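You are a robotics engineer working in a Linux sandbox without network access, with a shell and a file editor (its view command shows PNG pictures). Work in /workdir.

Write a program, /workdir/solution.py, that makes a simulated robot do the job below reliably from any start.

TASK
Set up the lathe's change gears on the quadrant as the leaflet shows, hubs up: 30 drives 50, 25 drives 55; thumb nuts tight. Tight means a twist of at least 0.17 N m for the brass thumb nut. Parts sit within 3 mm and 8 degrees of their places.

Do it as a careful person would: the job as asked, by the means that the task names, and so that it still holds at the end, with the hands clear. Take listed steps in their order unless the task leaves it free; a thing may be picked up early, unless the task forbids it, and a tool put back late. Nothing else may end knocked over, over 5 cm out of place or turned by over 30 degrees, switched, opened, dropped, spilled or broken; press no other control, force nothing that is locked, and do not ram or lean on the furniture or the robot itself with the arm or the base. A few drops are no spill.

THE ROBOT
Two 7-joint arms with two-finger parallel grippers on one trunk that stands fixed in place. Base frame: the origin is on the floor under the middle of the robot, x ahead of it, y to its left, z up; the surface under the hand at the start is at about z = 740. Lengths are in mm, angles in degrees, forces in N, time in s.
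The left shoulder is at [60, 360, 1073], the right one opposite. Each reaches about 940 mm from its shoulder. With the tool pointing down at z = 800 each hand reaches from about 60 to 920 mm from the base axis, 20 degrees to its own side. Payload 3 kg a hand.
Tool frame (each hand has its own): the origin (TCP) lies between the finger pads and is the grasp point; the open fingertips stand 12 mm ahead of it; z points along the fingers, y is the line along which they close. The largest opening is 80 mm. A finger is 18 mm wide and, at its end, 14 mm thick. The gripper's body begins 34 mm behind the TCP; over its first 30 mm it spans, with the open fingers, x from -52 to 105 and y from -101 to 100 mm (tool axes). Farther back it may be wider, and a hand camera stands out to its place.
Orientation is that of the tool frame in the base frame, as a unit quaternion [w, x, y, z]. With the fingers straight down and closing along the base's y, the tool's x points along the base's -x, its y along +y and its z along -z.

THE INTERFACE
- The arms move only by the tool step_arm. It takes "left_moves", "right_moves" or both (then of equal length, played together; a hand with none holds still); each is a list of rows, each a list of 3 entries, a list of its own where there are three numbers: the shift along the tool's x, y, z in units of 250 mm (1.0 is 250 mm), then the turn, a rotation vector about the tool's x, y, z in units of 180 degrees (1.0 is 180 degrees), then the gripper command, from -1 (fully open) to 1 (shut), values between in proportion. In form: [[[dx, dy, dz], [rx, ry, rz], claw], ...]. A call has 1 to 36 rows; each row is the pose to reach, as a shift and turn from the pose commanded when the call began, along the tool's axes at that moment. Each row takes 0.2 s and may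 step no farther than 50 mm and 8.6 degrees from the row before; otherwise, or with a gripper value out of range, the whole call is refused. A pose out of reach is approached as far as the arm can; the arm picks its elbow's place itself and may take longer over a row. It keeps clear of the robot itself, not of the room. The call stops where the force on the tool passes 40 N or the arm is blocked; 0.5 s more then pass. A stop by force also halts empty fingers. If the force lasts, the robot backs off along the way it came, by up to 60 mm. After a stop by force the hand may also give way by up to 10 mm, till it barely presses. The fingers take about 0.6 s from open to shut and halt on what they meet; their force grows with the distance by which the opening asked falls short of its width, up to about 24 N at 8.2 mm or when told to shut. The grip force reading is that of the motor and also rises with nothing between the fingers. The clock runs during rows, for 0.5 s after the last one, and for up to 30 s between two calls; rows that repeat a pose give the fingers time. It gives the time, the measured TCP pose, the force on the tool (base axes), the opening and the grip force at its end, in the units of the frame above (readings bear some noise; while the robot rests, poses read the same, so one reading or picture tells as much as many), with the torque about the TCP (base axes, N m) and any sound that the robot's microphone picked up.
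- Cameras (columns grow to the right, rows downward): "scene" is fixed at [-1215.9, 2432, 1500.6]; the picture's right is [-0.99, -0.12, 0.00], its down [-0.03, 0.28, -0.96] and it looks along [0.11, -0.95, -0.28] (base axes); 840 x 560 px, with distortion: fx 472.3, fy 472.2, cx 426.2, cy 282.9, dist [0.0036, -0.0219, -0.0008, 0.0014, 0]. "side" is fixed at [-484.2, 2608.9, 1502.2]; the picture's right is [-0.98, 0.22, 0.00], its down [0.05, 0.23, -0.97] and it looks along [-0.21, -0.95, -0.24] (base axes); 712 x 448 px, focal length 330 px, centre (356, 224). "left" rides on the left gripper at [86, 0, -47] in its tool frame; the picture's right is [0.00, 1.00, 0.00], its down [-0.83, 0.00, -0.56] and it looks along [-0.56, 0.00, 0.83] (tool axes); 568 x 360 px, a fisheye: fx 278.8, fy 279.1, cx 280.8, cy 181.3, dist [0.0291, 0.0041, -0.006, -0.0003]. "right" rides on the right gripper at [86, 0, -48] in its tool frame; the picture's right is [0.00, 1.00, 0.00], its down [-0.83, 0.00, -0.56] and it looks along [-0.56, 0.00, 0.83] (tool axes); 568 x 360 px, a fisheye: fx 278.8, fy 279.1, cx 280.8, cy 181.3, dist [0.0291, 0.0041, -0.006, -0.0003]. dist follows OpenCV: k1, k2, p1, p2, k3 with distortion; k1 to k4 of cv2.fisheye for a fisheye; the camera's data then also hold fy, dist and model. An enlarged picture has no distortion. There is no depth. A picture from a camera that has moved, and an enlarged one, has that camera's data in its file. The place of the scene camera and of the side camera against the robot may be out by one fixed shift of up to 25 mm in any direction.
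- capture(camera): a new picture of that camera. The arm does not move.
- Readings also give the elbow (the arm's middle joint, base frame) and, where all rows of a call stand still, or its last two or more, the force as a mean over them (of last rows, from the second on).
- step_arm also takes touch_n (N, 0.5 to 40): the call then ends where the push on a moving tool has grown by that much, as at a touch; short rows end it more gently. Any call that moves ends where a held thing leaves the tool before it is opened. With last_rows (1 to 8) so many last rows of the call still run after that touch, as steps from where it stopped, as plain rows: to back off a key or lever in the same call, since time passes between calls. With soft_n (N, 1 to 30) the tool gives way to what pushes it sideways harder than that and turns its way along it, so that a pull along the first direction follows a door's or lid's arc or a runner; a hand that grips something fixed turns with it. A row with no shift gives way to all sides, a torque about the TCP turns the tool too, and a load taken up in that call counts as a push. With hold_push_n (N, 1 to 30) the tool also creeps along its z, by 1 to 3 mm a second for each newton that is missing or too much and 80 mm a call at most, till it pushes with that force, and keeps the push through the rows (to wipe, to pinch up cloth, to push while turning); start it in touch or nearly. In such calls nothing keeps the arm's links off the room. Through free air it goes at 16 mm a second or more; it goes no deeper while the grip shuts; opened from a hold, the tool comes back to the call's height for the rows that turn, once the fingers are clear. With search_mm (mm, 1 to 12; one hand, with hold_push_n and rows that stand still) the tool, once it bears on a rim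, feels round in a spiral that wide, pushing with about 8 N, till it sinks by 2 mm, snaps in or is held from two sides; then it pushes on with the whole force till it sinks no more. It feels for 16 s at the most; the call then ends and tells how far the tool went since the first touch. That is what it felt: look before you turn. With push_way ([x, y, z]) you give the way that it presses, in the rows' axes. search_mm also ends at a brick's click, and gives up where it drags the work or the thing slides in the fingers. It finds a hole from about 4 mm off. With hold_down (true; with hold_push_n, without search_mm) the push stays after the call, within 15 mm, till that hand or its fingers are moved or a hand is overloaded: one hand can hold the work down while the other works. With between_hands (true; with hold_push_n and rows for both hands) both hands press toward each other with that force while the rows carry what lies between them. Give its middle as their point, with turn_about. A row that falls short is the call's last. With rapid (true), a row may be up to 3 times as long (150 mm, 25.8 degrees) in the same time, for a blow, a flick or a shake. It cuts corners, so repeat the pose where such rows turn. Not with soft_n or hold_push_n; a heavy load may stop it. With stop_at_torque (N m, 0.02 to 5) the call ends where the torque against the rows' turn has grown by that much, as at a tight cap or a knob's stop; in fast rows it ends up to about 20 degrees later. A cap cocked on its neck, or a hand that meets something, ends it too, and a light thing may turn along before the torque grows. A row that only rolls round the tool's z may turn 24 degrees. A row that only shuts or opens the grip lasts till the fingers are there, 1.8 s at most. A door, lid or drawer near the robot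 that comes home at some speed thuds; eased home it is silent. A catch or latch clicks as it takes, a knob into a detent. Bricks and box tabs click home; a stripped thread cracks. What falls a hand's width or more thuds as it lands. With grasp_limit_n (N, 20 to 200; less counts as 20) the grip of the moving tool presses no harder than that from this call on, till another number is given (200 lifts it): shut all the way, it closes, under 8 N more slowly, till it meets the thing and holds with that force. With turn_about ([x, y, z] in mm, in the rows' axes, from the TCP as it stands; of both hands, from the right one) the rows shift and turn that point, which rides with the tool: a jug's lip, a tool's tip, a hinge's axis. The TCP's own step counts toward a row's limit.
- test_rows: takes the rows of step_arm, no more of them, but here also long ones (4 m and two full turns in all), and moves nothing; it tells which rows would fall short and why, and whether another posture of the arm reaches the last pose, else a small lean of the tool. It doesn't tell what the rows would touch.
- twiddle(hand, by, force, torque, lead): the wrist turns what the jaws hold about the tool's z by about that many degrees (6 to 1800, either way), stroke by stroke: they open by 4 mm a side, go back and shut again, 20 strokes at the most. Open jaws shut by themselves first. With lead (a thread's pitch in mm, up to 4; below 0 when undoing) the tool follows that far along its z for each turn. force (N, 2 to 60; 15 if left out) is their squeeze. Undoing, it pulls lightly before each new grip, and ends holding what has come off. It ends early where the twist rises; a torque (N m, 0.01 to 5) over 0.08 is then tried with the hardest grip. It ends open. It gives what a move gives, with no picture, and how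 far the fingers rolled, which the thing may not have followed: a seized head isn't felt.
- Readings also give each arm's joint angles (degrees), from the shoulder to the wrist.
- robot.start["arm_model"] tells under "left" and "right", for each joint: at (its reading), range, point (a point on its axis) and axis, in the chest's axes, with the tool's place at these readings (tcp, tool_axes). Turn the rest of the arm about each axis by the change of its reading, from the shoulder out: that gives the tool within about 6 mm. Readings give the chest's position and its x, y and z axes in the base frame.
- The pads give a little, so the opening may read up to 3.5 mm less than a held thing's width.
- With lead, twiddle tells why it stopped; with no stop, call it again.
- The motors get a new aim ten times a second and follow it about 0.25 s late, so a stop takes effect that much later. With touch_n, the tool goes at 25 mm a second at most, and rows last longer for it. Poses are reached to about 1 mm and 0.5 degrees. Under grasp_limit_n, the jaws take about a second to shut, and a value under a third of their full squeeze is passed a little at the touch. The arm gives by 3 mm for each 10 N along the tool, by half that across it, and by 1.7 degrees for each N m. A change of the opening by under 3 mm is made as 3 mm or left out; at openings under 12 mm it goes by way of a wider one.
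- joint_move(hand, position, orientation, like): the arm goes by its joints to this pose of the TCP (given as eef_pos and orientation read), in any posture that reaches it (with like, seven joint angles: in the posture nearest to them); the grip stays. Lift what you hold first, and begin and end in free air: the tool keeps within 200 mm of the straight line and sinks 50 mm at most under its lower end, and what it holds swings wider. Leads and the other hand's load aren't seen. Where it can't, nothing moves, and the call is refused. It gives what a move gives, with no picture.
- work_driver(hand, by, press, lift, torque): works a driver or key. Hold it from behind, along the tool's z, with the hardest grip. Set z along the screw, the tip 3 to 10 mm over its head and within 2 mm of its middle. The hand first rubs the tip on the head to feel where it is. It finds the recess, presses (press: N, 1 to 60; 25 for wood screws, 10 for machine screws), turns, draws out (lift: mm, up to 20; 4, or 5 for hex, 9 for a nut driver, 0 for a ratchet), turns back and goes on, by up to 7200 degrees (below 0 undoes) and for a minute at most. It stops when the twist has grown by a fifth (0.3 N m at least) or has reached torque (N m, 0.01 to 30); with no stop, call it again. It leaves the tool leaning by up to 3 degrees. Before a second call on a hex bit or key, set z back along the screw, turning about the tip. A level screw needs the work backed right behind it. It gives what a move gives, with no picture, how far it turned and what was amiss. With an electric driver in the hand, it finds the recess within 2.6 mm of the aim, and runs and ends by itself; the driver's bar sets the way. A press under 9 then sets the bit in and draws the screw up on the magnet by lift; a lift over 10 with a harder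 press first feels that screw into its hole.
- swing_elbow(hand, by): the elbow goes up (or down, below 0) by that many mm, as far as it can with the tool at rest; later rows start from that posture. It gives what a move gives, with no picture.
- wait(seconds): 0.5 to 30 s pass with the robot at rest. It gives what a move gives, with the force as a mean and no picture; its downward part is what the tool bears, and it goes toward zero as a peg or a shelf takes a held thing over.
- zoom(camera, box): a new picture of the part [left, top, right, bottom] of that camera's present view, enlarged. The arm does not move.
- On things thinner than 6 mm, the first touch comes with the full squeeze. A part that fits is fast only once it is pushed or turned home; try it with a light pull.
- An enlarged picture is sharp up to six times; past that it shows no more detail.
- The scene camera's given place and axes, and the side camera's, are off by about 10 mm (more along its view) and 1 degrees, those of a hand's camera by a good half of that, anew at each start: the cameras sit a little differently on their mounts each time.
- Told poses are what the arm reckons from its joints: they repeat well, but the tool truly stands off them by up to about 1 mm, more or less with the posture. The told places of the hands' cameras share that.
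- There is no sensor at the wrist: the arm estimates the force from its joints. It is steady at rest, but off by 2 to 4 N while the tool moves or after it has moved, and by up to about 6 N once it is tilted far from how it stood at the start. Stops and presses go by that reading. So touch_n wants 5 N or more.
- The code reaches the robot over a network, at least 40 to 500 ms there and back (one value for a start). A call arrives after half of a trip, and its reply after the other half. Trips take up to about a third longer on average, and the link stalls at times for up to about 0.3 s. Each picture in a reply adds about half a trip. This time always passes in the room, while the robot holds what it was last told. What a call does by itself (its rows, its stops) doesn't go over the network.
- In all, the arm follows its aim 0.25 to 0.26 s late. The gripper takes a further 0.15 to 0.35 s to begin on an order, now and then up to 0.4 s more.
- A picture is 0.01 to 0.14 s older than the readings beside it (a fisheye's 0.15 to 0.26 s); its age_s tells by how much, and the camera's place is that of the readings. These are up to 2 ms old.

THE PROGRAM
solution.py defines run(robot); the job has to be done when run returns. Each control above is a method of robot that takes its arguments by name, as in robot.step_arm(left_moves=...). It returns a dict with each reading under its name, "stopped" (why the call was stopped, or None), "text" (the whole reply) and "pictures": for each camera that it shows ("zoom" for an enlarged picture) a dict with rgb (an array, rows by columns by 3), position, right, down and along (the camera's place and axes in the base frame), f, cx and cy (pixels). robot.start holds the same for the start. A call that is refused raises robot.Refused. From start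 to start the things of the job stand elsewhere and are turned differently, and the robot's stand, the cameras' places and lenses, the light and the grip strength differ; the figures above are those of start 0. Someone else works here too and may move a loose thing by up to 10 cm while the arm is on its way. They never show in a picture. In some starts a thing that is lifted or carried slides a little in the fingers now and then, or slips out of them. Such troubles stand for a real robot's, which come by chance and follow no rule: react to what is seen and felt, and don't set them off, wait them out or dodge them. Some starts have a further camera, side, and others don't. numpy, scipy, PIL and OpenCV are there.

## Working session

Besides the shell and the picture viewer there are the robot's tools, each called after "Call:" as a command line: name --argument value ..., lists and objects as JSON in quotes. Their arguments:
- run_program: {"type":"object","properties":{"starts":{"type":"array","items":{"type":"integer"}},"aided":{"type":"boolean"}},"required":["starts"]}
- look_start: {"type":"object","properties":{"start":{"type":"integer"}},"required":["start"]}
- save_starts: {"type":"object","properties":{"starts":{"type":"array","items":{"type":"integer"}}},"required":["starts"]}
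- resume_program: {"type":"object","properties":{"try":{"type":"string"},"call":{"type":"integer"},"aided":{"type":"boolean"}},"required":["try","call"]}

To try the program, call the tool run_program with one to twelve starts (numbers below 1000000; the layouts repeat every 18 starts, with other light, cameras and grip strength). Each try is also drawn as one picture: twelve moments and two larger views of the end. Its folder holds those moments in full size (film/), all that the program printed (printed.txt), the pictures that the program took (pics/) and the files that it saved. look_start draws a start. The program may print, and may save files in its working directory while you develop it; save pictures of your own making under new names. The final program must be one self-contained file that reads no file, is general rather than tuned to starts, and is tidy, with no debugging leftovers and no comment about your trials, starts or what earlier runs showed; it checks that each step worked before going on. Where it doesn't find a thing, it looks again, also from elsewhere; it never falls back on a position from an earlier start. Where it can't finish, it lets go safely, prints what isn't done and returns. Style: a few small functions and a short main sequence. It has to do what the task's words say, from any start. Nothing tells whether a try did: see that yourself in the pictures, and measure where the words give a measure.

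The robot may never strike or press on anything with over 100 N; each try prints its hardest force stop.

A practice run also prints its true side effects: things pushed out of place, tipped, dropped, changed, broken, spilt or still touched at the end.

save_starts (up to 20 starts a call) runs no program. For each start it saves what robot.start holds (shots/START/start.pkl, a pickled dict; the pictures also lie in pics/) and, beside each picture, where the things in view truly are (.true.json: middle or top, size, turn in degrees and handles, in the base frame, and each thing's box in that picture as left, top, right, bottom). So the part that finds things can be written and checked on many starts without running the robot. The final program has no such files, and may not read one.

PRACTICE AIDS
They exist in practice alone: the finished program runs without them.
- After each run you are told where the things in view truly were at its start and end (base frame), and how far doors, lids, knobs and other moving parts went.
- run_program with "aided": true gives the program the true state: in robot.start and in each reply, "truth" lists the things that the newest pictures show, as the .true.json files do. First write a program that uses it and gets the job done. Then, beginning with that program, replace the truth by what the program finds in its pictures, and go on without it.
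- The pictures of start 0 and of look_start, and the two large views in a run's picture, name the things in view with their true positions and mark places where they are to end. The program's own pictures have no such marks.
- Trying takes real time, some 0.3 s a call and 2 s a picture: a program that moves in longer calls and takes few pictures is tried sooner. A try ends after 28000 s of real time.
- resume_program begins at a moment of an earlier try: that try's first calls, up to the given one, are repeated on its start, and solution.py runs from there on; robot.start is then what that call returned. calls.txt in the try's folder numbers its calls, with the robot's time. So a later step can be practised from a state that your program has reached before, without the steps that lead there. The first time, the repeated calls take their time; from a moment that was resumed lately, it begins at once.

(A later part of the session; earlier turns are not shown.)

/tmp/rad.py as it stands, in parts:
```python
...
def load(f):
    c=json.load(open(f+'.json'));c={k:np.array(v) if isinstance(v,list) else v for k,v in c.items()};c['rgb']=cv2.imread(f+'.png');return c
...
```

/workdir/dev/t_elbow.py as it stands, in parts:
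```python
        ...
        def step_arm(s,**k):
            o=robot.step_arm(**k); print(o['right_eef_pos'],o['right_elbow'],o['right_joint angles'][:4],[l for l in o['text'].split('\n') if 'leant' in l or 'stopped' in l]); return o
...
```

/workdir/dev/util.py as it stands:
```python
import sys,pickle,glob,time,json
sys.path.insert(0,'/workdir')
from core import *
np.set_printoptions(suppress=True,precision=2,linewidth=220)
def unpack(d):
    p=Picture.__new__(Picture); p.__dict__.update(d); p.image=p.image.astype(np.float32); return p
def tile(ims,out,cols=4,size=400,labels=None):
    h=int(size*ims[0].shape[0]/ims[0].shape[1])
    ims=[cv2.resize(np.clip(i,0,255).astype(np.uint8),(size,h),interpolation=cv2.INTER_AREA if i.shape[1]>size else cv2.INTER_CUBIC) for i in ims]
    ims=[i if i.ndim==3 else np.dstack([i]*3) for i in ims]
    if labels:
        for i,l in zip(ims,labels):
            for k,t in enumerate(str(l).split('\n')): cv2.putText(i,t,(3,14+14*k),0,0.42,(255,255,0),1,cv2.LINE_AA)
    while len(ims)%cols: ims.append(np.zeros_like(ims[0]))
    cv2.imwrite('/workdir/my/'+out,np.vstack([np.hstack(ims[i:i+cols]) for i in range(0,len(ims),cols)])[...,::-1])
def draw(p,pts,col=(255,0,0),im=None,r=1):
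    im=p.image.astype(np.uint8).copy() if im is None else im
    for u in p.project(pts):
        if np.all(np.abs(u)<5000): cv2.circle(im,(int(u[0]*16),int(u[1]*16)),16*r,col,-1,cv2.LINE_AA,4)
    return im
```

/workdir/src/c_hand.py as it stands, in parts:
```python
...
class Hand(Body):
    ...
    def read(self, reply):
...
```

```bash
cd /workdir && cat > sum.py <<'E'
import sys,glob,re
for d in sorted(glob.glob(f'runs/{sys.argv[1]}_start*'),key=lambda s:int(s.split('start')[1])):
    L=open(d+'/printed.txt').read().split('\n'); n=int(d.split('start')[1]); print('##',d,'L%d'%(n%18)); step=''; tw=[]; ins=[]; pk=[]; sg=[]
    for i,l in enumerate(L):
        m=re.match(r'\[(\d+) (\d+)s\] *(.*)',l); b=m.group(3) if m else l
        if m: call=m.group(1)
        if b.startswith('== STEP'): step=b[8:]
        elif not m and l.strip(): print('  !',call,step,'->',l[:200])
        elif 'twiddle' in b:
            t=re.search(r"'torque': ([\d.]+).*?} ?([-\d.]+)",b); ok='torque asked' in b
            tw.append(f"{t.group(1)[1:]}{'+' if ok else '-'}{int(float(t.group(2)))}")
            st=re.search(r'\] [\d.]+ (.*?) \[',b).group(1)
            if st.strip() and not ok or '[]' not in b: print('  *',call,b[:260])
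        elif b.startswith('INSPECT') and 'None' not in b:
            ins.append(re.search(r'([-\d.e]+) *\]',b).group(1))
            if 'nut' in b: tw.append('|')
        elif b.startswith('picked'): w=b.split(); pk.append(f"{w[1][0]}{w[3]}"+(f"/{w[5]}" if abs(int(w[5]))>1 else ''))
        elif b.startswith('sight'):
            v=[float(x) for x in re.findall(r'-?\d+\.\d*',b)]
            if max(map(abs,v[:2]))>0.8: sg.append((call,v))
        elif b.startswith('*') and ('changed by as much' not in b or '[]' not in b): print('  *',call,b[:260])
        elif b.startswith('feel') and float(b.split()[1])>(3.4 if 'nut' in step else 2): print('  f',call,step,b[:120])
        elif b.startswith('END'): print('  END',m.group(1),m.group(2)+'s',b)
    print('  picks',' '.join(pk)); print('  rise',' '.join(ins)); print('  twist',' '.join(tw))
    if sg: print('  sight',sg)
E
python3 sum.py 022
```

```text
## runs/022_start1 L1
  END 275 1033s END cpu 45
  picks l0 l-4 l-4 l-16 l-40 r8 r44 l-16 l-12 r32 r28 l-28
  rise 0.17 0.55 0.76 0.52 0.55 0.73 1.18 0.68 1.29 1.47 1.46 1.19
  twist .1-970 .1-900 .1+287 .27-120 .19+30 | .1-970 .1-900 .1+260 .27-120 .19+19 | .1-960 .1-900 .1+302 .27+18 |
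  sight [('264', [-1.39, -0.34, 0.22, 0.47])]
## runs/022_start3 L3
  ! 188 washer middle -> the washer is not to be seen in the hand
  END 317 1184s END cpu 49
  picks l-4/-22 l-32 l-8 l0 r20 r12 r44 l-16 r36 l-12 r44 r4 l0/-21 r36
  rise 0.55 0.26 0.66 0.65 0.77 0.67 1.34 1.27 0.82 1.27 1.56 1.38
  twist .1-960 .1-910 .1+261 .27-120 .19+22 | .1-980 .1-890 .1+286 .27-120 .19+23 | .1-990 .1-900 .1+251 .27+2 |
## runs/022_start5 L5
  ! 275 thumb nut leadscrew -> the thumb nut is no longer where it lay
  ! 286 thumb nut leadscrew -> the thumb nut is no longer where it lay
  ! 296 thumb nut leadscrew -> the thumb nut is no longer where it lay
  END 328 1226s END cpu 63
  picks l0 l-8 l-4 l-20/-6 r20 l-44 r8 l-17 l-20 l-8 l-36 l0 r92
  rise 0.21 0.52 0.47 0.3 0.81 0.22 1.08 0.77 1.18 1.07 0.94 1.17
  twist .1-950 .1-900 .1+311 .27-120 .19+29 | .1-1100 .1-930 .1+87 .27-120 .19+2 | .1-980 .1-900 .1+261 .27-120 .19+29 |
## runs/022_start6 L6
  END 303 1196s END cpu 46
  picks l-4 l-12 l0 l-24 r-12 r12 r44 l-16 l-12 r20 l-16 r0/-19 r36
  rise 0.22 0.59 0.61 0.83 0.39 0.48 1.18 0.6 0.48 1.28 0.89 1.52
  twist .1-960 .1-910 .1+286 .27-120 .19-60 .1+0 .27-120 .19-60 .1+0 .27-120 .19-60 .1+0 .27-120 .19+2 | .1-960 .1-900 .1+261 .27-120 .19+2 | .1-810 .1-900 .1+441 .27-120 .19+30 |
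```

View /workdir/runs/022_start5/film.png

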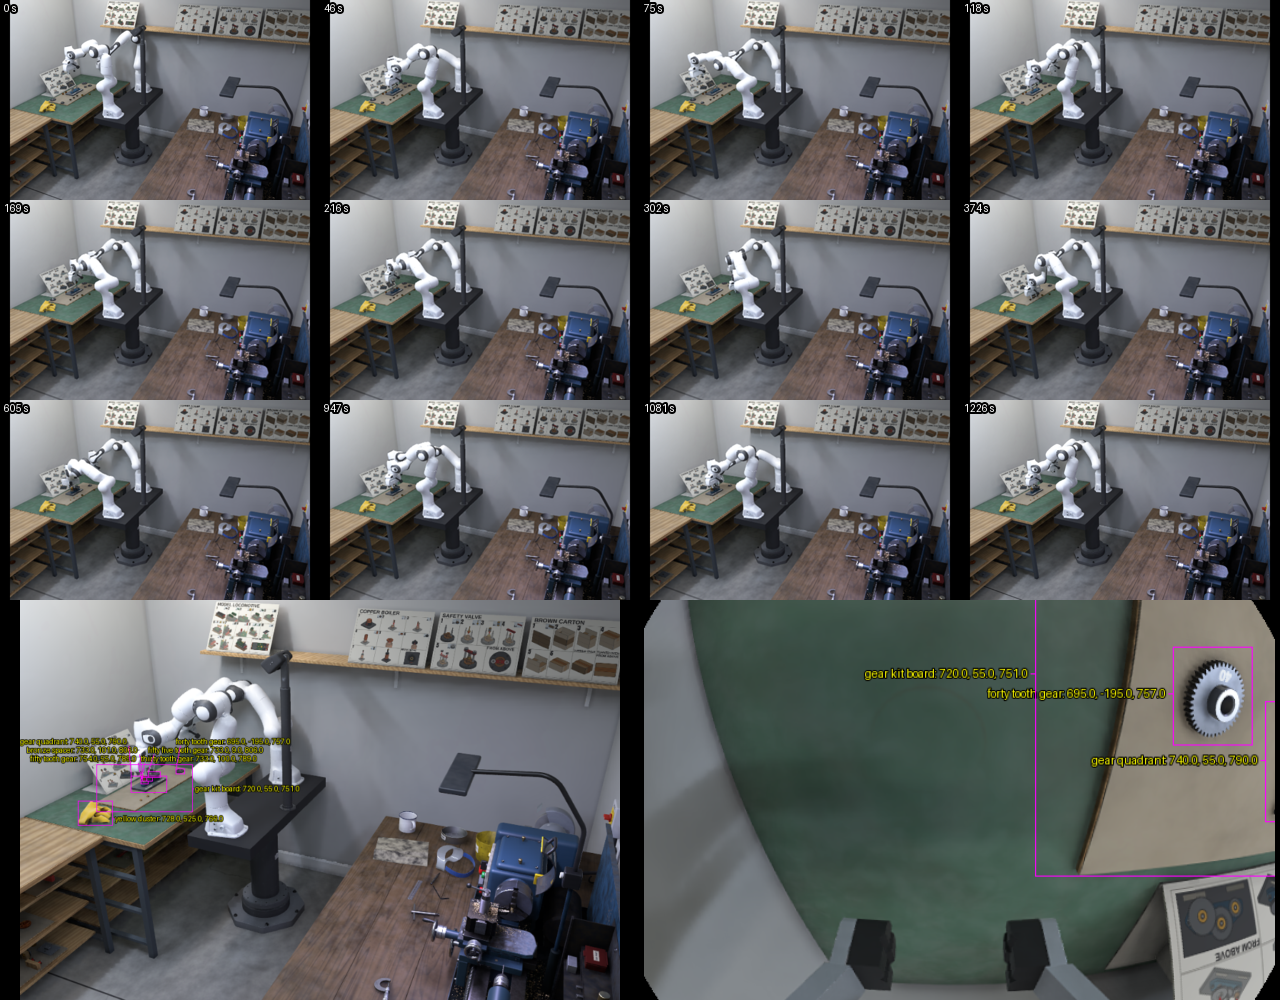

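```bash
cd /workdir && ls runs/022_start1/pics | tail -12; sed -n '/STEP washer middle/,/INSPECT middle washer \[/p' runs/022_start3/printed.txt | cut -c1-170 | head -14; cat > dev/v5.py <<'E'
from util import *
import os
ims=[];lab=[]
for a in sys.argv[1:]:
    r,n=a.split(':')
    f=glob.glob(f'/workdir/runs/{r}/p{int(n):03d}_*.pkl')
    if f:
        d,e=pickle.load(open(f[0],'rb')); im=d['image']
    else: im=cv2.imread(glob.glob(f'/workdir/runs/{r}/pics/{int(n):03d}_*.png')[0])[...,::-1]
    h,w=im.shape[:2]; s=max(h,w); o=np.zeros((s,s,3),np.uint8); o[:h,:w]=im
    ims.append(o); lab.append(a)
tile(ims,'a.png',min(4,len(ims)),480,lab)
E
cd dev; python3 v5.py 022_start3:188 022_start5:275 022_start5:286 022_start5:296 022_start5:308 022_start1:264
```

```text
297_zoom.json
297_zoom.png
300_zoom.json
300_zoom.png
306_zoom.json
306_zoom.png
309_zoom.json
309_zoom.png
310_zoom.json
310_zoom.png
322_zoom.json
322_zoom.png
[176 327s] == STEP washer middle
[179 335s]   fit washer [585.34 200.65 760.32] ax [-0. -0.  1.] ph -0.0 0.89
[182 341s] feel 0.5 [585.33 200.62 768.16] off [ 0.17 -0.32 -0.36] F [2.8, 0.0, -0.4]
[184 346s] picked left yaw -16 pitch 0 w 22.6 washer [0.22 0.3  7.48] ax [ 0.   -0.01 -1.  ] ph 164.1
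[185 346s]   fit washer [585.68 200.6  858.61] ax [-0. -0.  1.] ph 0.0 0.89
[185 346s] hold washer [-0.1  -0.07  7.59] ax [ 0. -0. -1.] ph 164.1 w 22.6
[185 346s] plan_place (0, np.float64(0.07804225841789998))
[187 350s] sight [ 0.05 -0.26  0.03] 0.02
[188 350s]   fit None 0.0
the washer is not to be seen in the hand
[189 352s] plan_place (0, np.float64(0.07804225841789998))
[192 362s] feel 1.6 [430.   -89.94 750.59] off [-0.1  -0.06  1.61] F [2.1, 2.4, 4.7]
[196 369s]   fit None 0.0
[198 373s]   fit None 0.0Traceback (most recent call last):
  File "/workdir/dev/v5.py", line 9, in <module>
    else: im=cv2.imread(glob.glob(f'/workdir/runs/{r}/pics/{int(n):03d}_*.png')[0])[...,::-1]
                        ~~~~~~~~~~~~~~~~~~~~~~~~~~~~~~~~~~~~~~~~~~~~~~~~~~~~~~~^^^
IndexError: list index out of range
```

View /workdir/my/a.png

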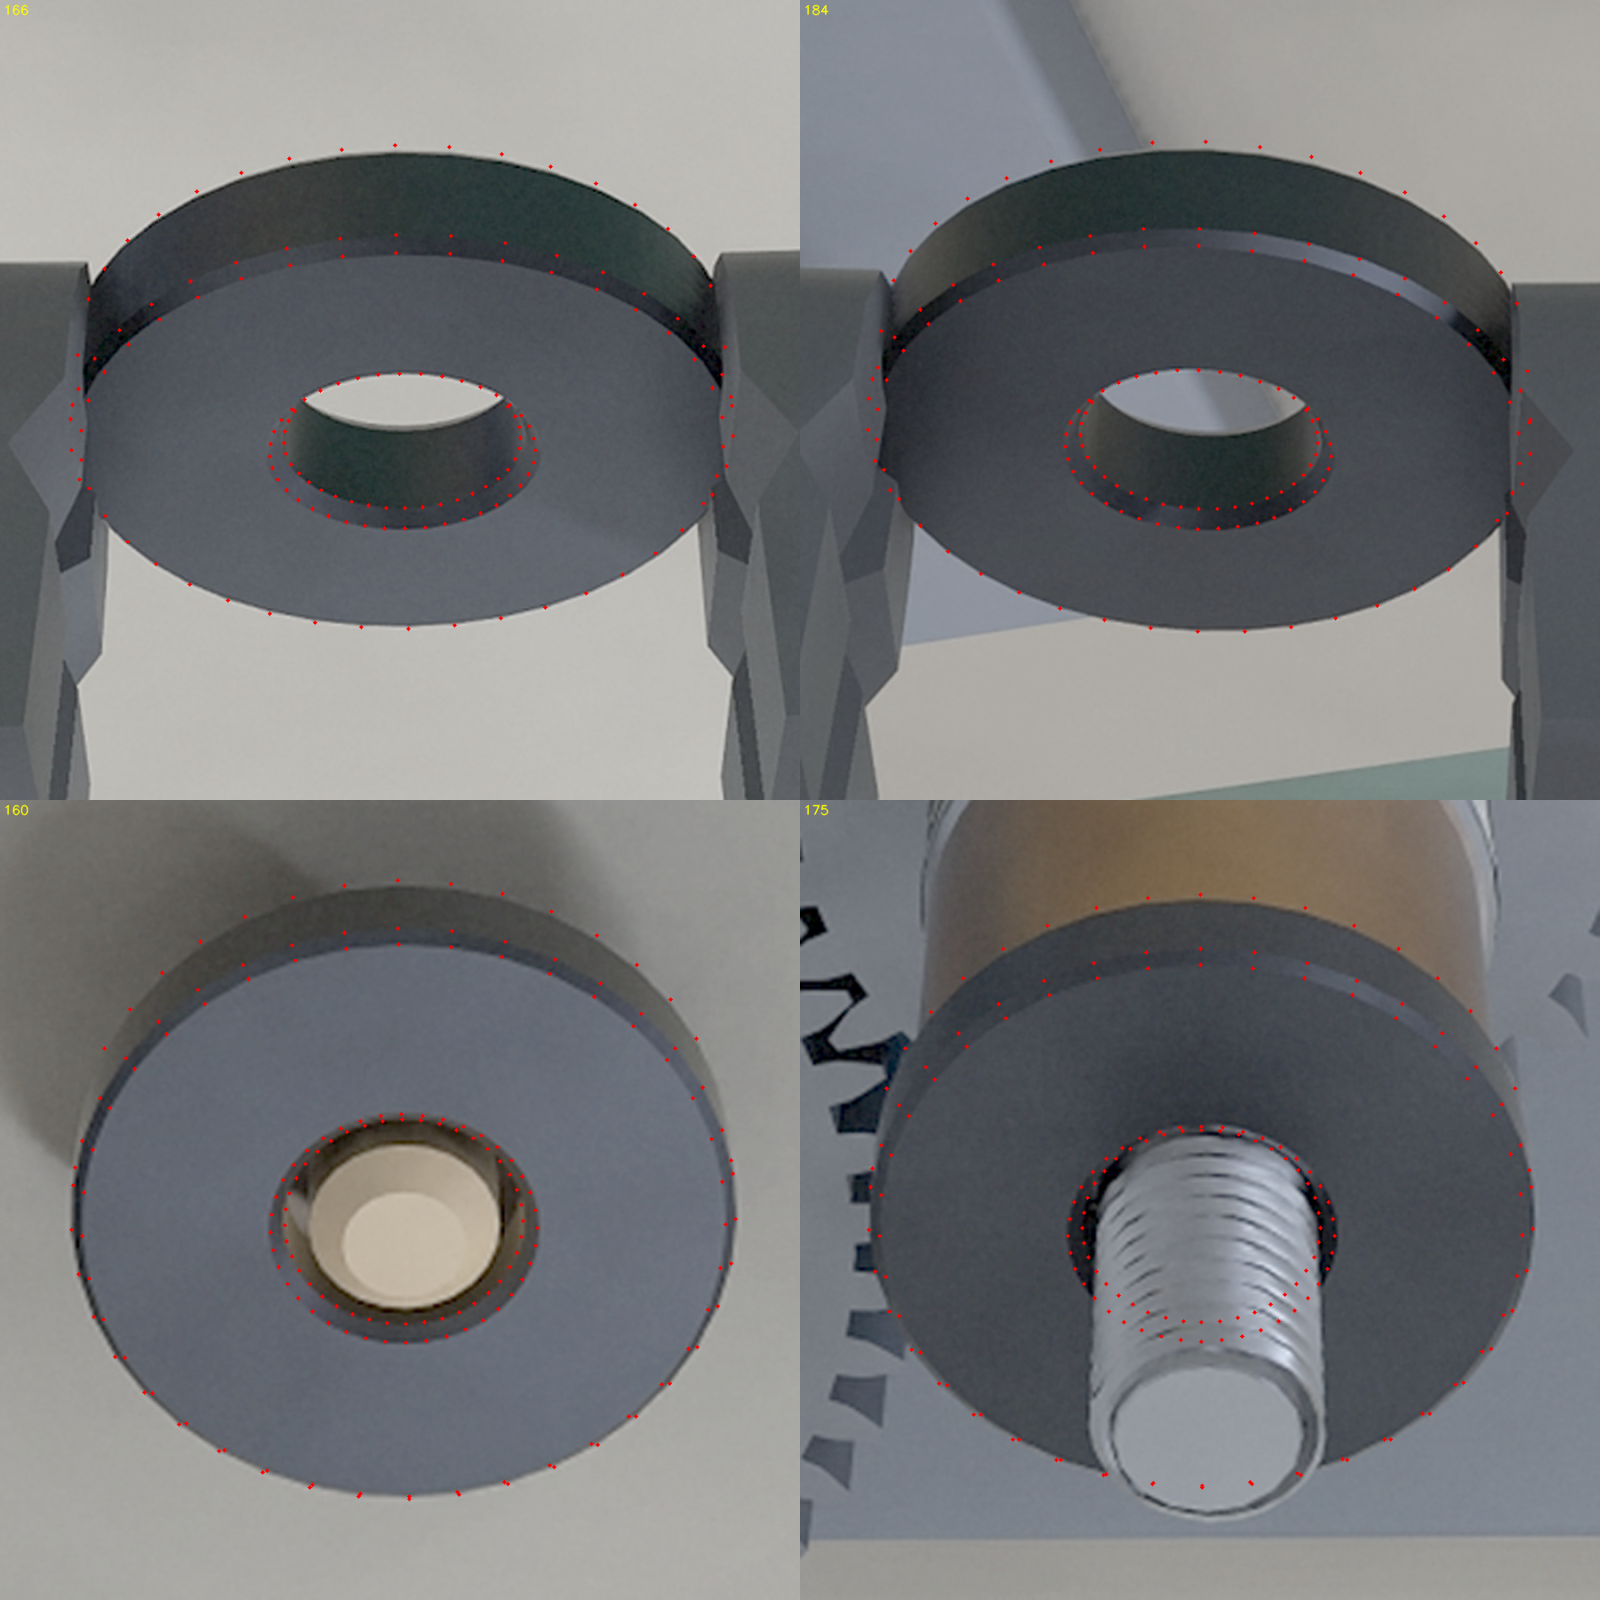

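```bash
cd /workdir/dev; python3 v5.py 022_start3:188 022_start5:275 022_start5:286 022_start5:308; du -sh ../runs; df -h /workdir | tail -1
```

```text
1.1G	../runs
/dev/vda        252G  2.6G   79G   4% /
```

View /workdir/my/a.png

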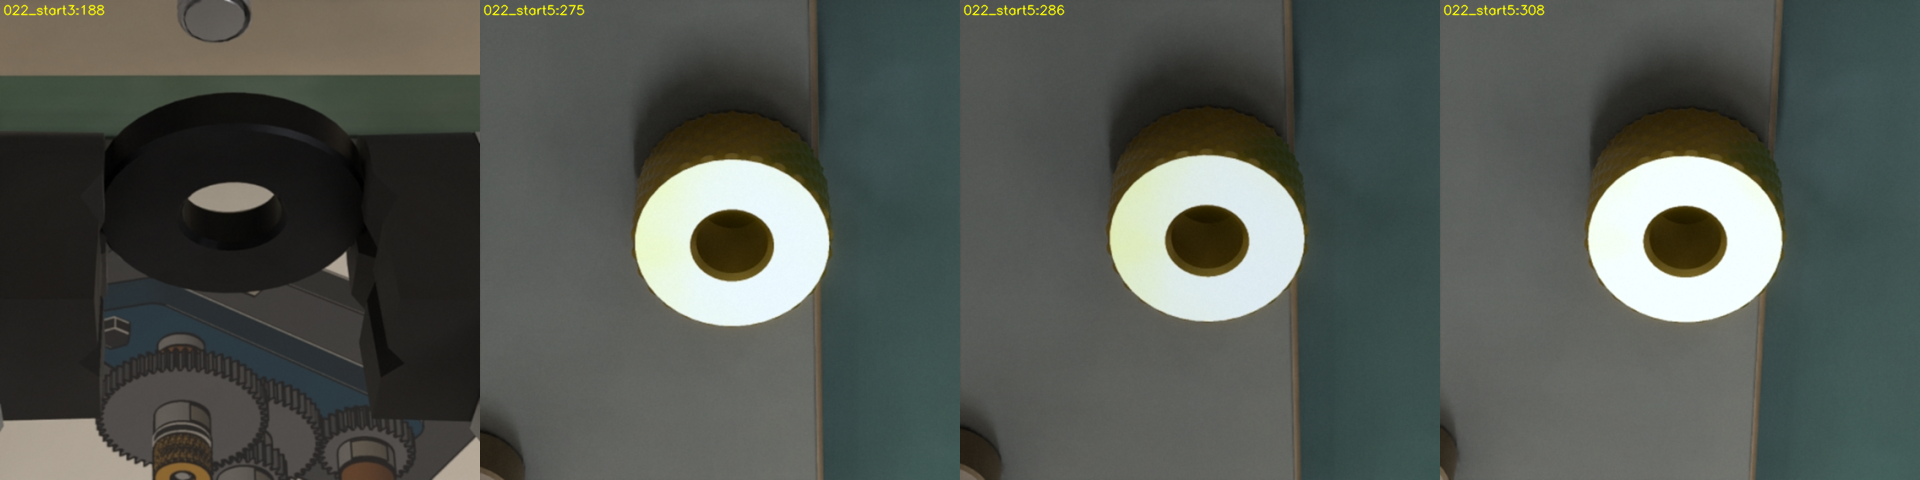

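```bash
cd /workdir && grep twiddle runs/022_start6/printed.txt | head -5 | cut -c1-120; cat > solution.py <<'E'
import numpy as np, json
from scipy.spatial.transform import Rotation as R
def run(robot):
    def show(tag,o):
        w,x,y,z=o['right_orientation']; m=R.from_quat([x,y,z,w]).as_matrix()
        o2=robot.capture(camera='right')
        t=[q['yaw'] for q in o2.get('truth',[]) if 'nut' in q['name'] and q['centre'][2]>800]
        print(tag,round(np.degrees(np.arctan2(-m[0,1],m[1,1])),1),o['right_joint angles'][6],o['right_torque'][2],o['right_gripper_width'],t,(o.get('stopped') or '')[:50],[l for l in o['text'].split('\n') if 'heard' in l or 'sound' in l])
    op=1-35.7/40
    def roll(by,step,claw,**k):
        n=int(abs(by)/step)
        return robot.step_arm(right_moves=[[[0,0,0],[0,0,by*i/n/180],claw] for i in range(1,n+1)],**k)
    show('start',robot.wait(seconds=0.5))
    for tq in (0.1,0.15,0.2):
        show('back',roll(-45,8,op)); show(f'air {tq}',roll(45,1.5,op,stop_at_torque=tq))
    for tq in (0.15,0.2,0.25,0.3,0.35,0.35,0.5):
        roll(-45,8,op)
        show('shut',robot.step_arm(right_moves=[[[0,0,0],[0,0,0],1]]*4))
        show(f'stroke {tq}',roll(45,1.5,1,stop_at_torque=tq))
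        show('open',robot.step_arm(right_moves=[[[0,0,0],[0,0,0],op]]*4))
        roll(30,8,op)
E
```

```text
[225 443s]    * twiddle right [682.1, 100.8, 841.7] [-0.3, 0.1, -0.7] 35.5  [] {'hand': 'right', 'by': 1100, 'torque': 0
[226 507s]    * twiddle right [682.3, 101.4, 839.3] [-0.4, 0.2, -0.8] 35.5  [] {'hand': 'right', 'by': 1100, 'torque': 0
[227 543s]    * twiddle right [682.0, 100.7, 838.1] [0.5, -0.6, -0.2] 35.8 the twist at the wrist rose to the torque ask
[228 553s]    * twiddle right [681.9, 101.5, 838.0] [-0.3, -0.8, -0.7] 35.8  [] {'hand': 'right', 'by': 120, 'torque': 0
[229 568s]    * twiddle right [681.0, 101.5, 838.2] [-0.9, 0.2, -1.5] 35.8  [] {'hand': 'right', 'by': 60, 'torque': 0.1
```

Call:
resume_program --try "022_start6" --call 227 --aided true

```text
start 6: the program ran to its end; ended at 649 s after 70 calls; force stops 0; side effects: none; picture: runs/023_start6/film.png
truly, at the start (base frame, mm): twenty five tooth gear middle [757.0, -82.0, 757.0], turned -175.0 degrees; thirty tooth gear middle [626.0, 328.0, 757.0], turned 92.0 degrees; fifty tooth gear middle [749.0, 347.0, 757.0], turned 72.0 degrees; fifty five tooth gear middle [732.0, -222.0, 757.0], turned -85.0 degrees; bronze spacer middle [502.0, 171.0, 748.0], turned 124.0 degrees; bronze spacer middle [679.0, 237.0, 757.0], turned -113.0 degrees; black stud washer middle [585.0, 260.0, 759.0], turned -90.0 degrees; black stud washer middle [585.0, 200.0, 759.0], turned -90.0 degrees; black stud washer middle [585.0, 140.0, 759.0], turned -90.0 degrees; brass thumb nut middle [504.0, -197.0, 746.0], turned 94.0 degrees; brass thumb nut middle [524.0, -133.0, 750.0], turned -101.0 degrees; brass thumb nut middle [563.0, 79.0, 755.0], turned 124.0 degrees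; gear quadrant middle [690.0, 55.0, 790.0], turned -90.0 degrees; gear kit board middle [670.0, 55.0, 751.0], turned -90.0 degrees; gear leaflet middle [920.0, 55.0, 873.0], turned -90.0 degrees; forty tooth gear middle [645.0, -195.0, 757.0], turned -90.0 degrees
truly, at the end (base frame, mm): twenty five tooth gear middle [703.0, 55.0, 806.0], turned -163.0 degrees; thirty tooth gear middle [682.0, 101.0, 789.0], turned 96.0 degrees; fifty tooth gear middle [704.0, 55.0, 789.0], turned 23.0 degrees; fifty five tooth gear middle [682.0, 10.0, 806.0], turned -87.0 degrees; bronze spacer middle [682.0, 101.0, 806.0], turned 148.0 degrees; bronze spacer middle [682.0, 9.0, 789.0], turned -101.0 degrees; black stud washer middle [682.0, 9.0, 817.0], turned -77.0 degrees; black stud washer middle [703.0, 55.0, 817.0], turned -75.0 degrees; black stud washer middle [682.0, 101.0, 817.0], turned -137.0 degrees; brass thumb nut middle [682.0, 101.0, 825.0], turned 71.0 degrees; brass thumb nut middle [524.0, -133.0, 750.0], turned -102.0 degrees; brass thumb nut middle [563.0, 79.0, 755.0], turned 124.0 degrees; gear quadrant middle [690.0, 55.0, 790.0], turned -90.0 degrees; gear kit board middle [670.0, 55.0, 751.0], turned -90.0 degrees; gear leaflet middle [920.0, 55.0, 873.0], turned -90.0 degrees; forty tooth gear middle [645.0, -195.0, 757.0], turned -90.0 degrees
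start 58.6 -16.8 -0.04 35.8 [74.0]  []
back 104.0 -59.6 0.17 35.8 [74.0]  []
air 0.1 58.6 -16.9 -0.02 35.8 [74.0]  []
back 104.1 -59.8 -0.07 35.8 [74.0]  []
air 0.15 84.7 -41.4 0.1 35.8 [74.0] stopped in row 14 (right hand): the torque grew by []
back 129.8 -84.0 0.0 35.8 [74.0]  []
air 0.2 84.7 -41.6 0.05 35.8 [74.0]  []
shut 129.7 -84.0 0.06 22.8 [74.0]  []
stroke 0.15 118.7 -73.6 -0.04 22.3 [74.0] stopped in row 8 (right hand): the torque grew by  []
open 118.7 -73.7 0.04 35.5 [74.0]  []
shut 133.8 -88.0 0.02 22.8 [74.0]  []
stroke 0.2 132.4 -86.7 -0.08 22.8 [74.0] stopped in row 3 (right hand): the torque grew by  []
open 132.4 -86.8 0.06 36.0 [74.0]  []
shut 147.5 -101.1 0.03 22.3 [74.0]  []
stroke 0.25 146.5 -100.1 -0.04 22.3 [74.0] stopped in row 3 (right hand): the torque grew by  []
open 146.5 -100.1 0.05 35.5 [74.0]  []
shut 161.5 -114.4 0.0 22.8 [74.0]  []
stroke 0.3 148.3 -102.0 0.14 22.3 [74.0] stopped in row 10 (right hand): the torque grew by []
open 148.3 -102.0 0.12 35.5 [74.0]  []
shut 163.3 -116.1 0.02 22.8 [74.0]  []
stroke 0.35 147.4 -101.2 0.04 22.3 [73.0] stopped in row 12 (right hand): the torque grew by []
open 147.4 -101.2 0.14 35.5 [73.0]  []
shut 162.6 -115.6 0.09 22.8 [73.0]  []
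stroke 0.35 117.7 -73.4 0.16 22.3 [72.0]  []
open 117.7 -73.3 0.05 35.5 [72.0]  []
shut 132.7 -87.5 -0.01 22.8 [72.0]  []
stroke 0.5 87.7 -45.3 0.03 22.3 [71.0]  []
open 87.7 -45.2 -0.11 35.5 [71.0]  []
```

```bash
cd /workdir && cat > solution.py <<'E'
import numpy as np, json
from scipy.spatial.transform import Rotation as R
def run(robot):
    def show(tag,n=16):
        os=[robot.wait(seconds=0.5) for _ in range(n)]; o=os[-1]
        w,x,y,z=o['right_orientation']; m=R.from_quat([x,y,z,w]).as_matrix()
        o2=robot.capture(camera='right'); tz=[q['right_torque'][2] for q in os]
        t=[q['yaw'] for q in o2.get('truth',[]) if 'nut' in q['name'] and q['centre'][2]>800]
        print(tag,o['right_joint angles'][6],'tz %.3f sd %.3f'%(np.mean(tz),np.std(tz)),o['right_gripper_width'],t)
    op=1-35.7/40
    def roll(by,step,claw,**k):
        n=max(1,int(abs(by)/step))
        return robot.step_arm(right_moves=[[[0,0,0],[0,0,by*i/n/180],claw] for i in range(1,n+1)],**k)
    roll(-20,8,op); show('back'); roll(3,1,op); show('fwd'); roll(3,1,op); show('fwd')
    robot.step_arm(right_moves=[[[0,0,0],[0,0,0],1]]*4); show('shut')
    for k in range(22):
        roll(0.7 if k<8 else 2.2,0.7,1); show(k)
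    robot.step_arm(right_moves=[[[0,0,0],[0,0,0],op]]*4); show('open')
E
```

```text
(no output)
```

Call:
resume_program --try "022_start6" --call 227 --aided true

```text
start 6: the program ran to its end; ended at 1061 s after 486 calls; force stops 0; side effects: none; picture: runs/024_start6/film.png
truly, at the start (base frame, mm): twenty five tooth gear middle [757.0, -82.0, 757.0], turned -175.0 degrees; thirty tooth gear middle [626.0, 328.0, 757.0], turned 92.0 degrees; fifty tooth gear middle [749.0, 347.0, 757.0], turned 72.0 degrees; fifty five tooth gear middle [732.0, -222.0, 757.0], turned -85.0 degrees; bronze spacer middle [502.0, 171.0, 748.0], turned 124.0 degrees; bronze spacer middle [679.0, 237.0, 757.0], turned -113.0 degrees; black stud washer middle [585.0, 260.0, 759.0], turned -90.0 degrees; black stud washer middle [585.0, 200.0, 759.0], turned -90.0 degrees; black stud washer middle [585.0, 140.0, 759.0], turned -90.0 degrees; brass thumb nut middle [504.0, -197.0, 746.0], turned 94.0 degrees; brass thumb nut middle [524.0, -133.0, 750.0], turned -101.0 degrees; brass thumb nut middle [563.0, 79.0, 755.0], turned 124.0 degrees; gear quadrant middle [690.0, 55.0, 790.0], turned -90.0 degrees; gear kit board middle [670.0, 55.0, 751.0], turned -90.0 degrees; gear leaflet middle [920.0, 55.0, 873.0], turned -90.0 degrees; forty tooth gear middle [645.0, -195.0, 757.0], turned -90.0 degrees
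truly, at the end (base frame, mm): twenty five tooth gear middle [703.0, 55.0, 806.0], turned -163.0 degrees; thirty tooth gear middle [683.0, 101.0, 789.0], turned 95.0 degrees; fifty tooth gear middle [704.0, 55.0, 789.0], turned 23.0 degrees; fifty five tooth gear middle [682.0, 10.0, 806.0], turned -87.0 degrees; bronze spacer middle [683.0, 101.0, 806.0], turned 147.0 degrees; black stud washer middle [682.0, 9.0, 817.0], turned -78.0 degrees; black stud washer middle [703.0, 55.0, 817.0], turned -75.0 degrees; black stud washer middle [683.0, 101.0, 817.0], turned -140.0 degrees; brass thumb nut middle [683.0, 101.0, 825.0], turned 68.0 degrees; brass thumb nut middle [522.0, -133.0, 750.0], turned -104.0 degrees; brass thumb nut middle [563.0, 79.0, 755.0], turned 123.0 degrees; gear quadrant middle [690.0, 55.0, 790.0], turned -90.0 degrees; gear kit board middle [670.0, 55.0, 751.0], turned -90.0 degrees; gear leaflet middle [920.0, 55.0, 873.0], turned -90.0 degrees; forty tooth gear middle [645.0, -195.0, 757.0], turned -90.0 degrees; yellow duster middle [678.0, 525.0, 766.0], its own corners [[653.0, 480.0, 741.0], [568.0, 539.0, 744.0], [713.0, 518.0, 810.0], [729.0, 438.0, 747.0]], 19% lying open
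back -35.8 tz -0.083 sd 0.005 35.8 [74.0]
fwd -33.2 tz -0.003 sd 0.004 35.8 [74.0]
fwd -29.9 tz -0.078 sd 0.004 35.8 [74.0]
shut -29.9 tz -0.075 sd 0.005 22.8 [74.0]
0 -29.3 tz -0.049 sd 0.034 22.8 [74.0]
1 -28.9 tz -0.056 sd 0.019 22.8 [74.0]
2 -28.1 tz -0.050 sd 0.023 22.8 [74.0]
3 -27.5 tz -0.043 sd 0.022 22.8 [74.0]
4 -26.9 tz -0.067 sd 0.025 22.8 [73.0]
5 -26.0 tz -0.094 sd 0.031 22.8 [73.0]
6 -25.4 tz -0.079 sd 0.039 22.8 [73.0]
7 -24.8 tz -0.042 sd 0.024 22.8 [73.0]
8 -22.8 tz -0.016 sd 0.025 22.6 [73.0]
9 -20.7 tz -0.033 sd 0.018 22.6 [74.0]
10 -18.6 tz -0.004 sd 0.021 22.3 [74.0]
11 -16.7 tz 0.007 sd 0.020 22.3 [74.0]
12 -14.6 tz 0.062 sd 0.027 22.3 [73.0]
13 -12.5 tz 0.128 sd 0.025 22.6 [72.0]
14 -10.7 tz 0.168 sd 0.049 22.6 [71.0]
15 -8.4 tz 0.222 sd 0.029 22.6 [70.0]
16 -6.7 tz 0.241 sd 0.021 22.8 [70.0]
17 -4.2 tz 0.180 sd 0.021 22.8 [69.0]
18 -2.3 tz 0.163 sd 0.035 22.8 [69.0]
19 -0.1 tz 0.181 sd 0.025 22.8 [69.0]
20 1.7 tz 0.164 sd 0.054 22.8 [68.0]
21 4.0 tz 0.119 sd 0.048 22.8 [68.0]
open 4.0 tz 0.103 sd 0.004 36.0 [68.0]
```

```bash
cd /workdir
cat > solution.py <<'E'
import numpy as np, json
from scipy.spatial.transform import Rotation as R
def run(robot):
    def show(tag,o):
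        o2=robot.capture(camera='right')
        t=[q['yaw'] for q in o2.get('truth',[]) if 'nut' in q['name'] and q['centre'][2]>800]
        print(tag,o['right_joint angles'][6],o['right_gripper_width'],t,o.get('stopped'),o.get('fingers rolled'))
    op=1-35.7/40
    def roll(by,step,claw,**k):
        n=max(1,int(abs(by)/step))
        return robot.step_arm(right_moves=[[[0,0,0],[0,0,by*i/n/180],claw] for i in range(1,n+1)],**k)
    show('hard',robot.twiddle(hand='right',by=60,torque=0.27))
    roll(-50,8,op)
    robot.step_arm(right_moves=[[[0,0,0],[0,0,0],1]]*4)
    for k in range(8): show(k,roll(12,1/3,1))
    robot.step_arm(right_moves=[[[0,0,0],[0,0,0],op]]*4)
    for k in range(3): show('tight',robot.twiddle(hand='right',by=60,torque=0.19))
    print(robot.start.get('arm_model'))
E
python3 -c "
import pickle
d=pickle.load(open('shots/0/start.pkl','rb'))
for h in ('left','right'): print(d['arm_model'][h]['range'])"
```

```text
[[-164.0, 164.0], [-99.0, 99.0], [-164.0, 164.0], [6.0, 174.0], [-164.0, 164.0], [-33.0, 179.0], [-209.0, 119.0]]
[[-164.0, 164.0], [-99.0, 99.0], [-164.0, 164.0], [6.0, 174.0], [-164.0, 164.0], [-33.0, 179.0], [-209.0, 119.0]]
```

Call:
resume_program --try "022_start6" --call 227 --aided true

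```text
start 6: the program ran to its end; ended at 672 s after 27 calls; force stops 0; side effects: none; picture: runs/025_start6/film.png
truly, at the start (base frame, mm): twenty five tooth gear middle [757.0, -82.0, 757.0], turned -175.0 degrees; thirty tooth gear middle [626.0, 328.0, 757.0], turned 92.0 degrees; fifty tooth gear middle [749.0, 347.0, 757.0], turned 72.0 degrees; fifty five tooth gear middle [732.0, -222.0, 757.0], turned -85.0 degrees; bronze spacer middle [502.0, 171.0, 748.0], turned 124.0 degrees; bronze spacer middle [679.0, 237.0, 757.0], turned -113.0 degrees; black stud washer middle [585.0, 260.0, 759.0], turned -90.0 degrees; black stud washer middle [585.0, 200.0, 759.0], turned -90.0 degrees; black stud washer middle [585.0, 140.0, 759.0], turned -90.0 degrees; brass thumb nut middle [504.0, -197.0, 746.0], turned 94.0 degrees; brass thumb nut middle [524.0, -133.0, 750.0], turned -101.0 degrees; brass thumb nut middle [563.0, 79.0, 755.0], turned 124.0 degrees; gear quadrant middle [690.0, 55.0, 790.0], turned -90.0 degrees; gear kit board middle [670.0, 55.0, 751.0], turned -90.0 degrees; gear leaflet middle [920.0, 55.0, 873.0], turned -90.0 degrees; forty tooth gear middle [645.0, -195.0, 757.0], turned -90.0 degrees
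truly, at the end (base frame, mm): twenty five tooth gear middle [704.0, 55.0, 806.0], turned -163.0 degrees; thirty tooth gear middle [683.0, 101.0, 789.0], turned 96.0 degrees; fifty tooth gear middle [704.0, 55.0, 789.0], turned 23.0 degrees; fifty five tooth gear middle [683.0, 10.0, 806.0], turned -87.0 degrees; bronze spacer middle [683.0, 101.0, 806.0], turned 147.0 degrees; black stud washer middle [682.0, 9.0, 817.0], turned -78.0 degrees; black stud washer middle [704.0, 55.0, 817.0], turned -75.0 degrees; black stud washer middle [683.0, 101.0, 817.0], turned -141.0 degrees; brass thumb nut middle [683.0, 101.0, 825.0], turned 67.0 degrees; brass thumb nut middle [523.0, -133.0, 750.0], turned -102.0 degrees; brass thumb nut middle [563.0, 79.0, 755.0], turned 124.0 degrees; gear quadrant middle [690.0, 55.0, 790.0], turned -90.0 degrees; gear kit board middle [670.0, 55.0, 751.0], turned -90.0 degrees; gear leaflet middle [920.0, 55.0, 873.0], turned -90.0 degrees; forty tooth gear middle [645.0, -195.0, 757.0], turned -90.0 degrees; yellow duster middle [678.0, 525.0, 766.0], its own corners [[653.0, 480.0, 741.0], [568.0, 539.0, 744.0], [713.0, 518.0, 810.0], [729.0, 438.0, 747.0]], 19% lying open
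hard 39.2 35.8 [74.0] None 60.0
0 3.5 22.8 [73.0] None None
1 14.1 22.3 [72.0] None None
2 25.7 22.8 [70.0] None None
3 37.0 22.6 [70.0] None None
4 47.9 22.6 [69.0] None None
5 59.5 22.8 [68.0] None None
6 70.8 22.3 [68.0] None None
7 81.7 22.8 [67.0] None None
tight 48.8 36.7 [67.0] the twist at the wrist rose to the torque asked for 2.0
tight 105.0 35.8 [67.0] None 60.0
tight 104.9 35.8 [67.0] None 60.0
{'left': {'at': [9.05, 13.14, 5.49, 112.03, -1.52, 54.89, 15.31], 'range': [[-164.0, 164.0], [-99.0, 99.0], [-164.0, 164.0], [6.0, 174.0], [-164.0, 164.0], [-33.0, 179.0], [-209.0, 119.0]], 'point': [[60.0, 360.0, 0.0], [60.0, 360.0, 0.0], [130.9, 348.7, 307.7], [208.7, 328.3, 289.1], [558.1, 235.2, 135.7], [558.1, 235.2, 135.7], [643.0, 212.0, 28.7]], 'axis': [[0.0, 0.0, -1.0], [0.1573, 0.9876, 0.0], [-0.2245, 0.0358, -0.9738], [0.2487, 0.9683, -0.0218], [-0.7892, 0.2156, 0.575], [0.2635, 0.9647, 0.0], [-0.0002, 0.0001, 1.0]], 'slides': [False, False, False, False, False, False, False], 'tcp': [643.0, 212.0, -71.3], 'tool_axes': [[-1.0, -0.0005, -0.0002], [-0.0005, 1.0, -0.0001], [0.0002, -0.0001, -1.0]]}, 'right': {'at': [-3.99, -27.96, 22.7, 149.67, 12.57, 56.95, 9.35], 'range': [[-164.0, 164.0], [-99.0, 99.0], [-164.0, 164.0], [6.0, 174.0], [-164.0, 164.0], [-33.0, 179.0], [-209.0, 119.0]], 'point': [[60.0, -360.0, 0.0], [60.0, -360.0, 0.0], [-87.8, -349.7, 279.1], [-18.5, -322.6, 314.8], [339.6, -245.0, 173.5], [339.6, -245.0, 173.5], [426.6, -230.5, 66.7]], 'axis': [[0.0, 0.0, 1.0], [0.0696, 0.9976, 0.0], [-0.4677, 0.0326, 0.8833], [-0.2759, 0.944, -0.1809], [0.8278, 0.1377, -0.5439], [-0.163, 0.9866, 0.0017], [0.0013, 0.0019, -1.0]], 'slides': [False, False, False, False, False, False, False], 'tcp': [426.7, -230.3, -33.3], 'tool_axes': [[-1.0, -0.0006, -0.0013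], [-0.0006, 1.0, 0.0019], [0.0013, 0.0019, -1.0]]}}
```

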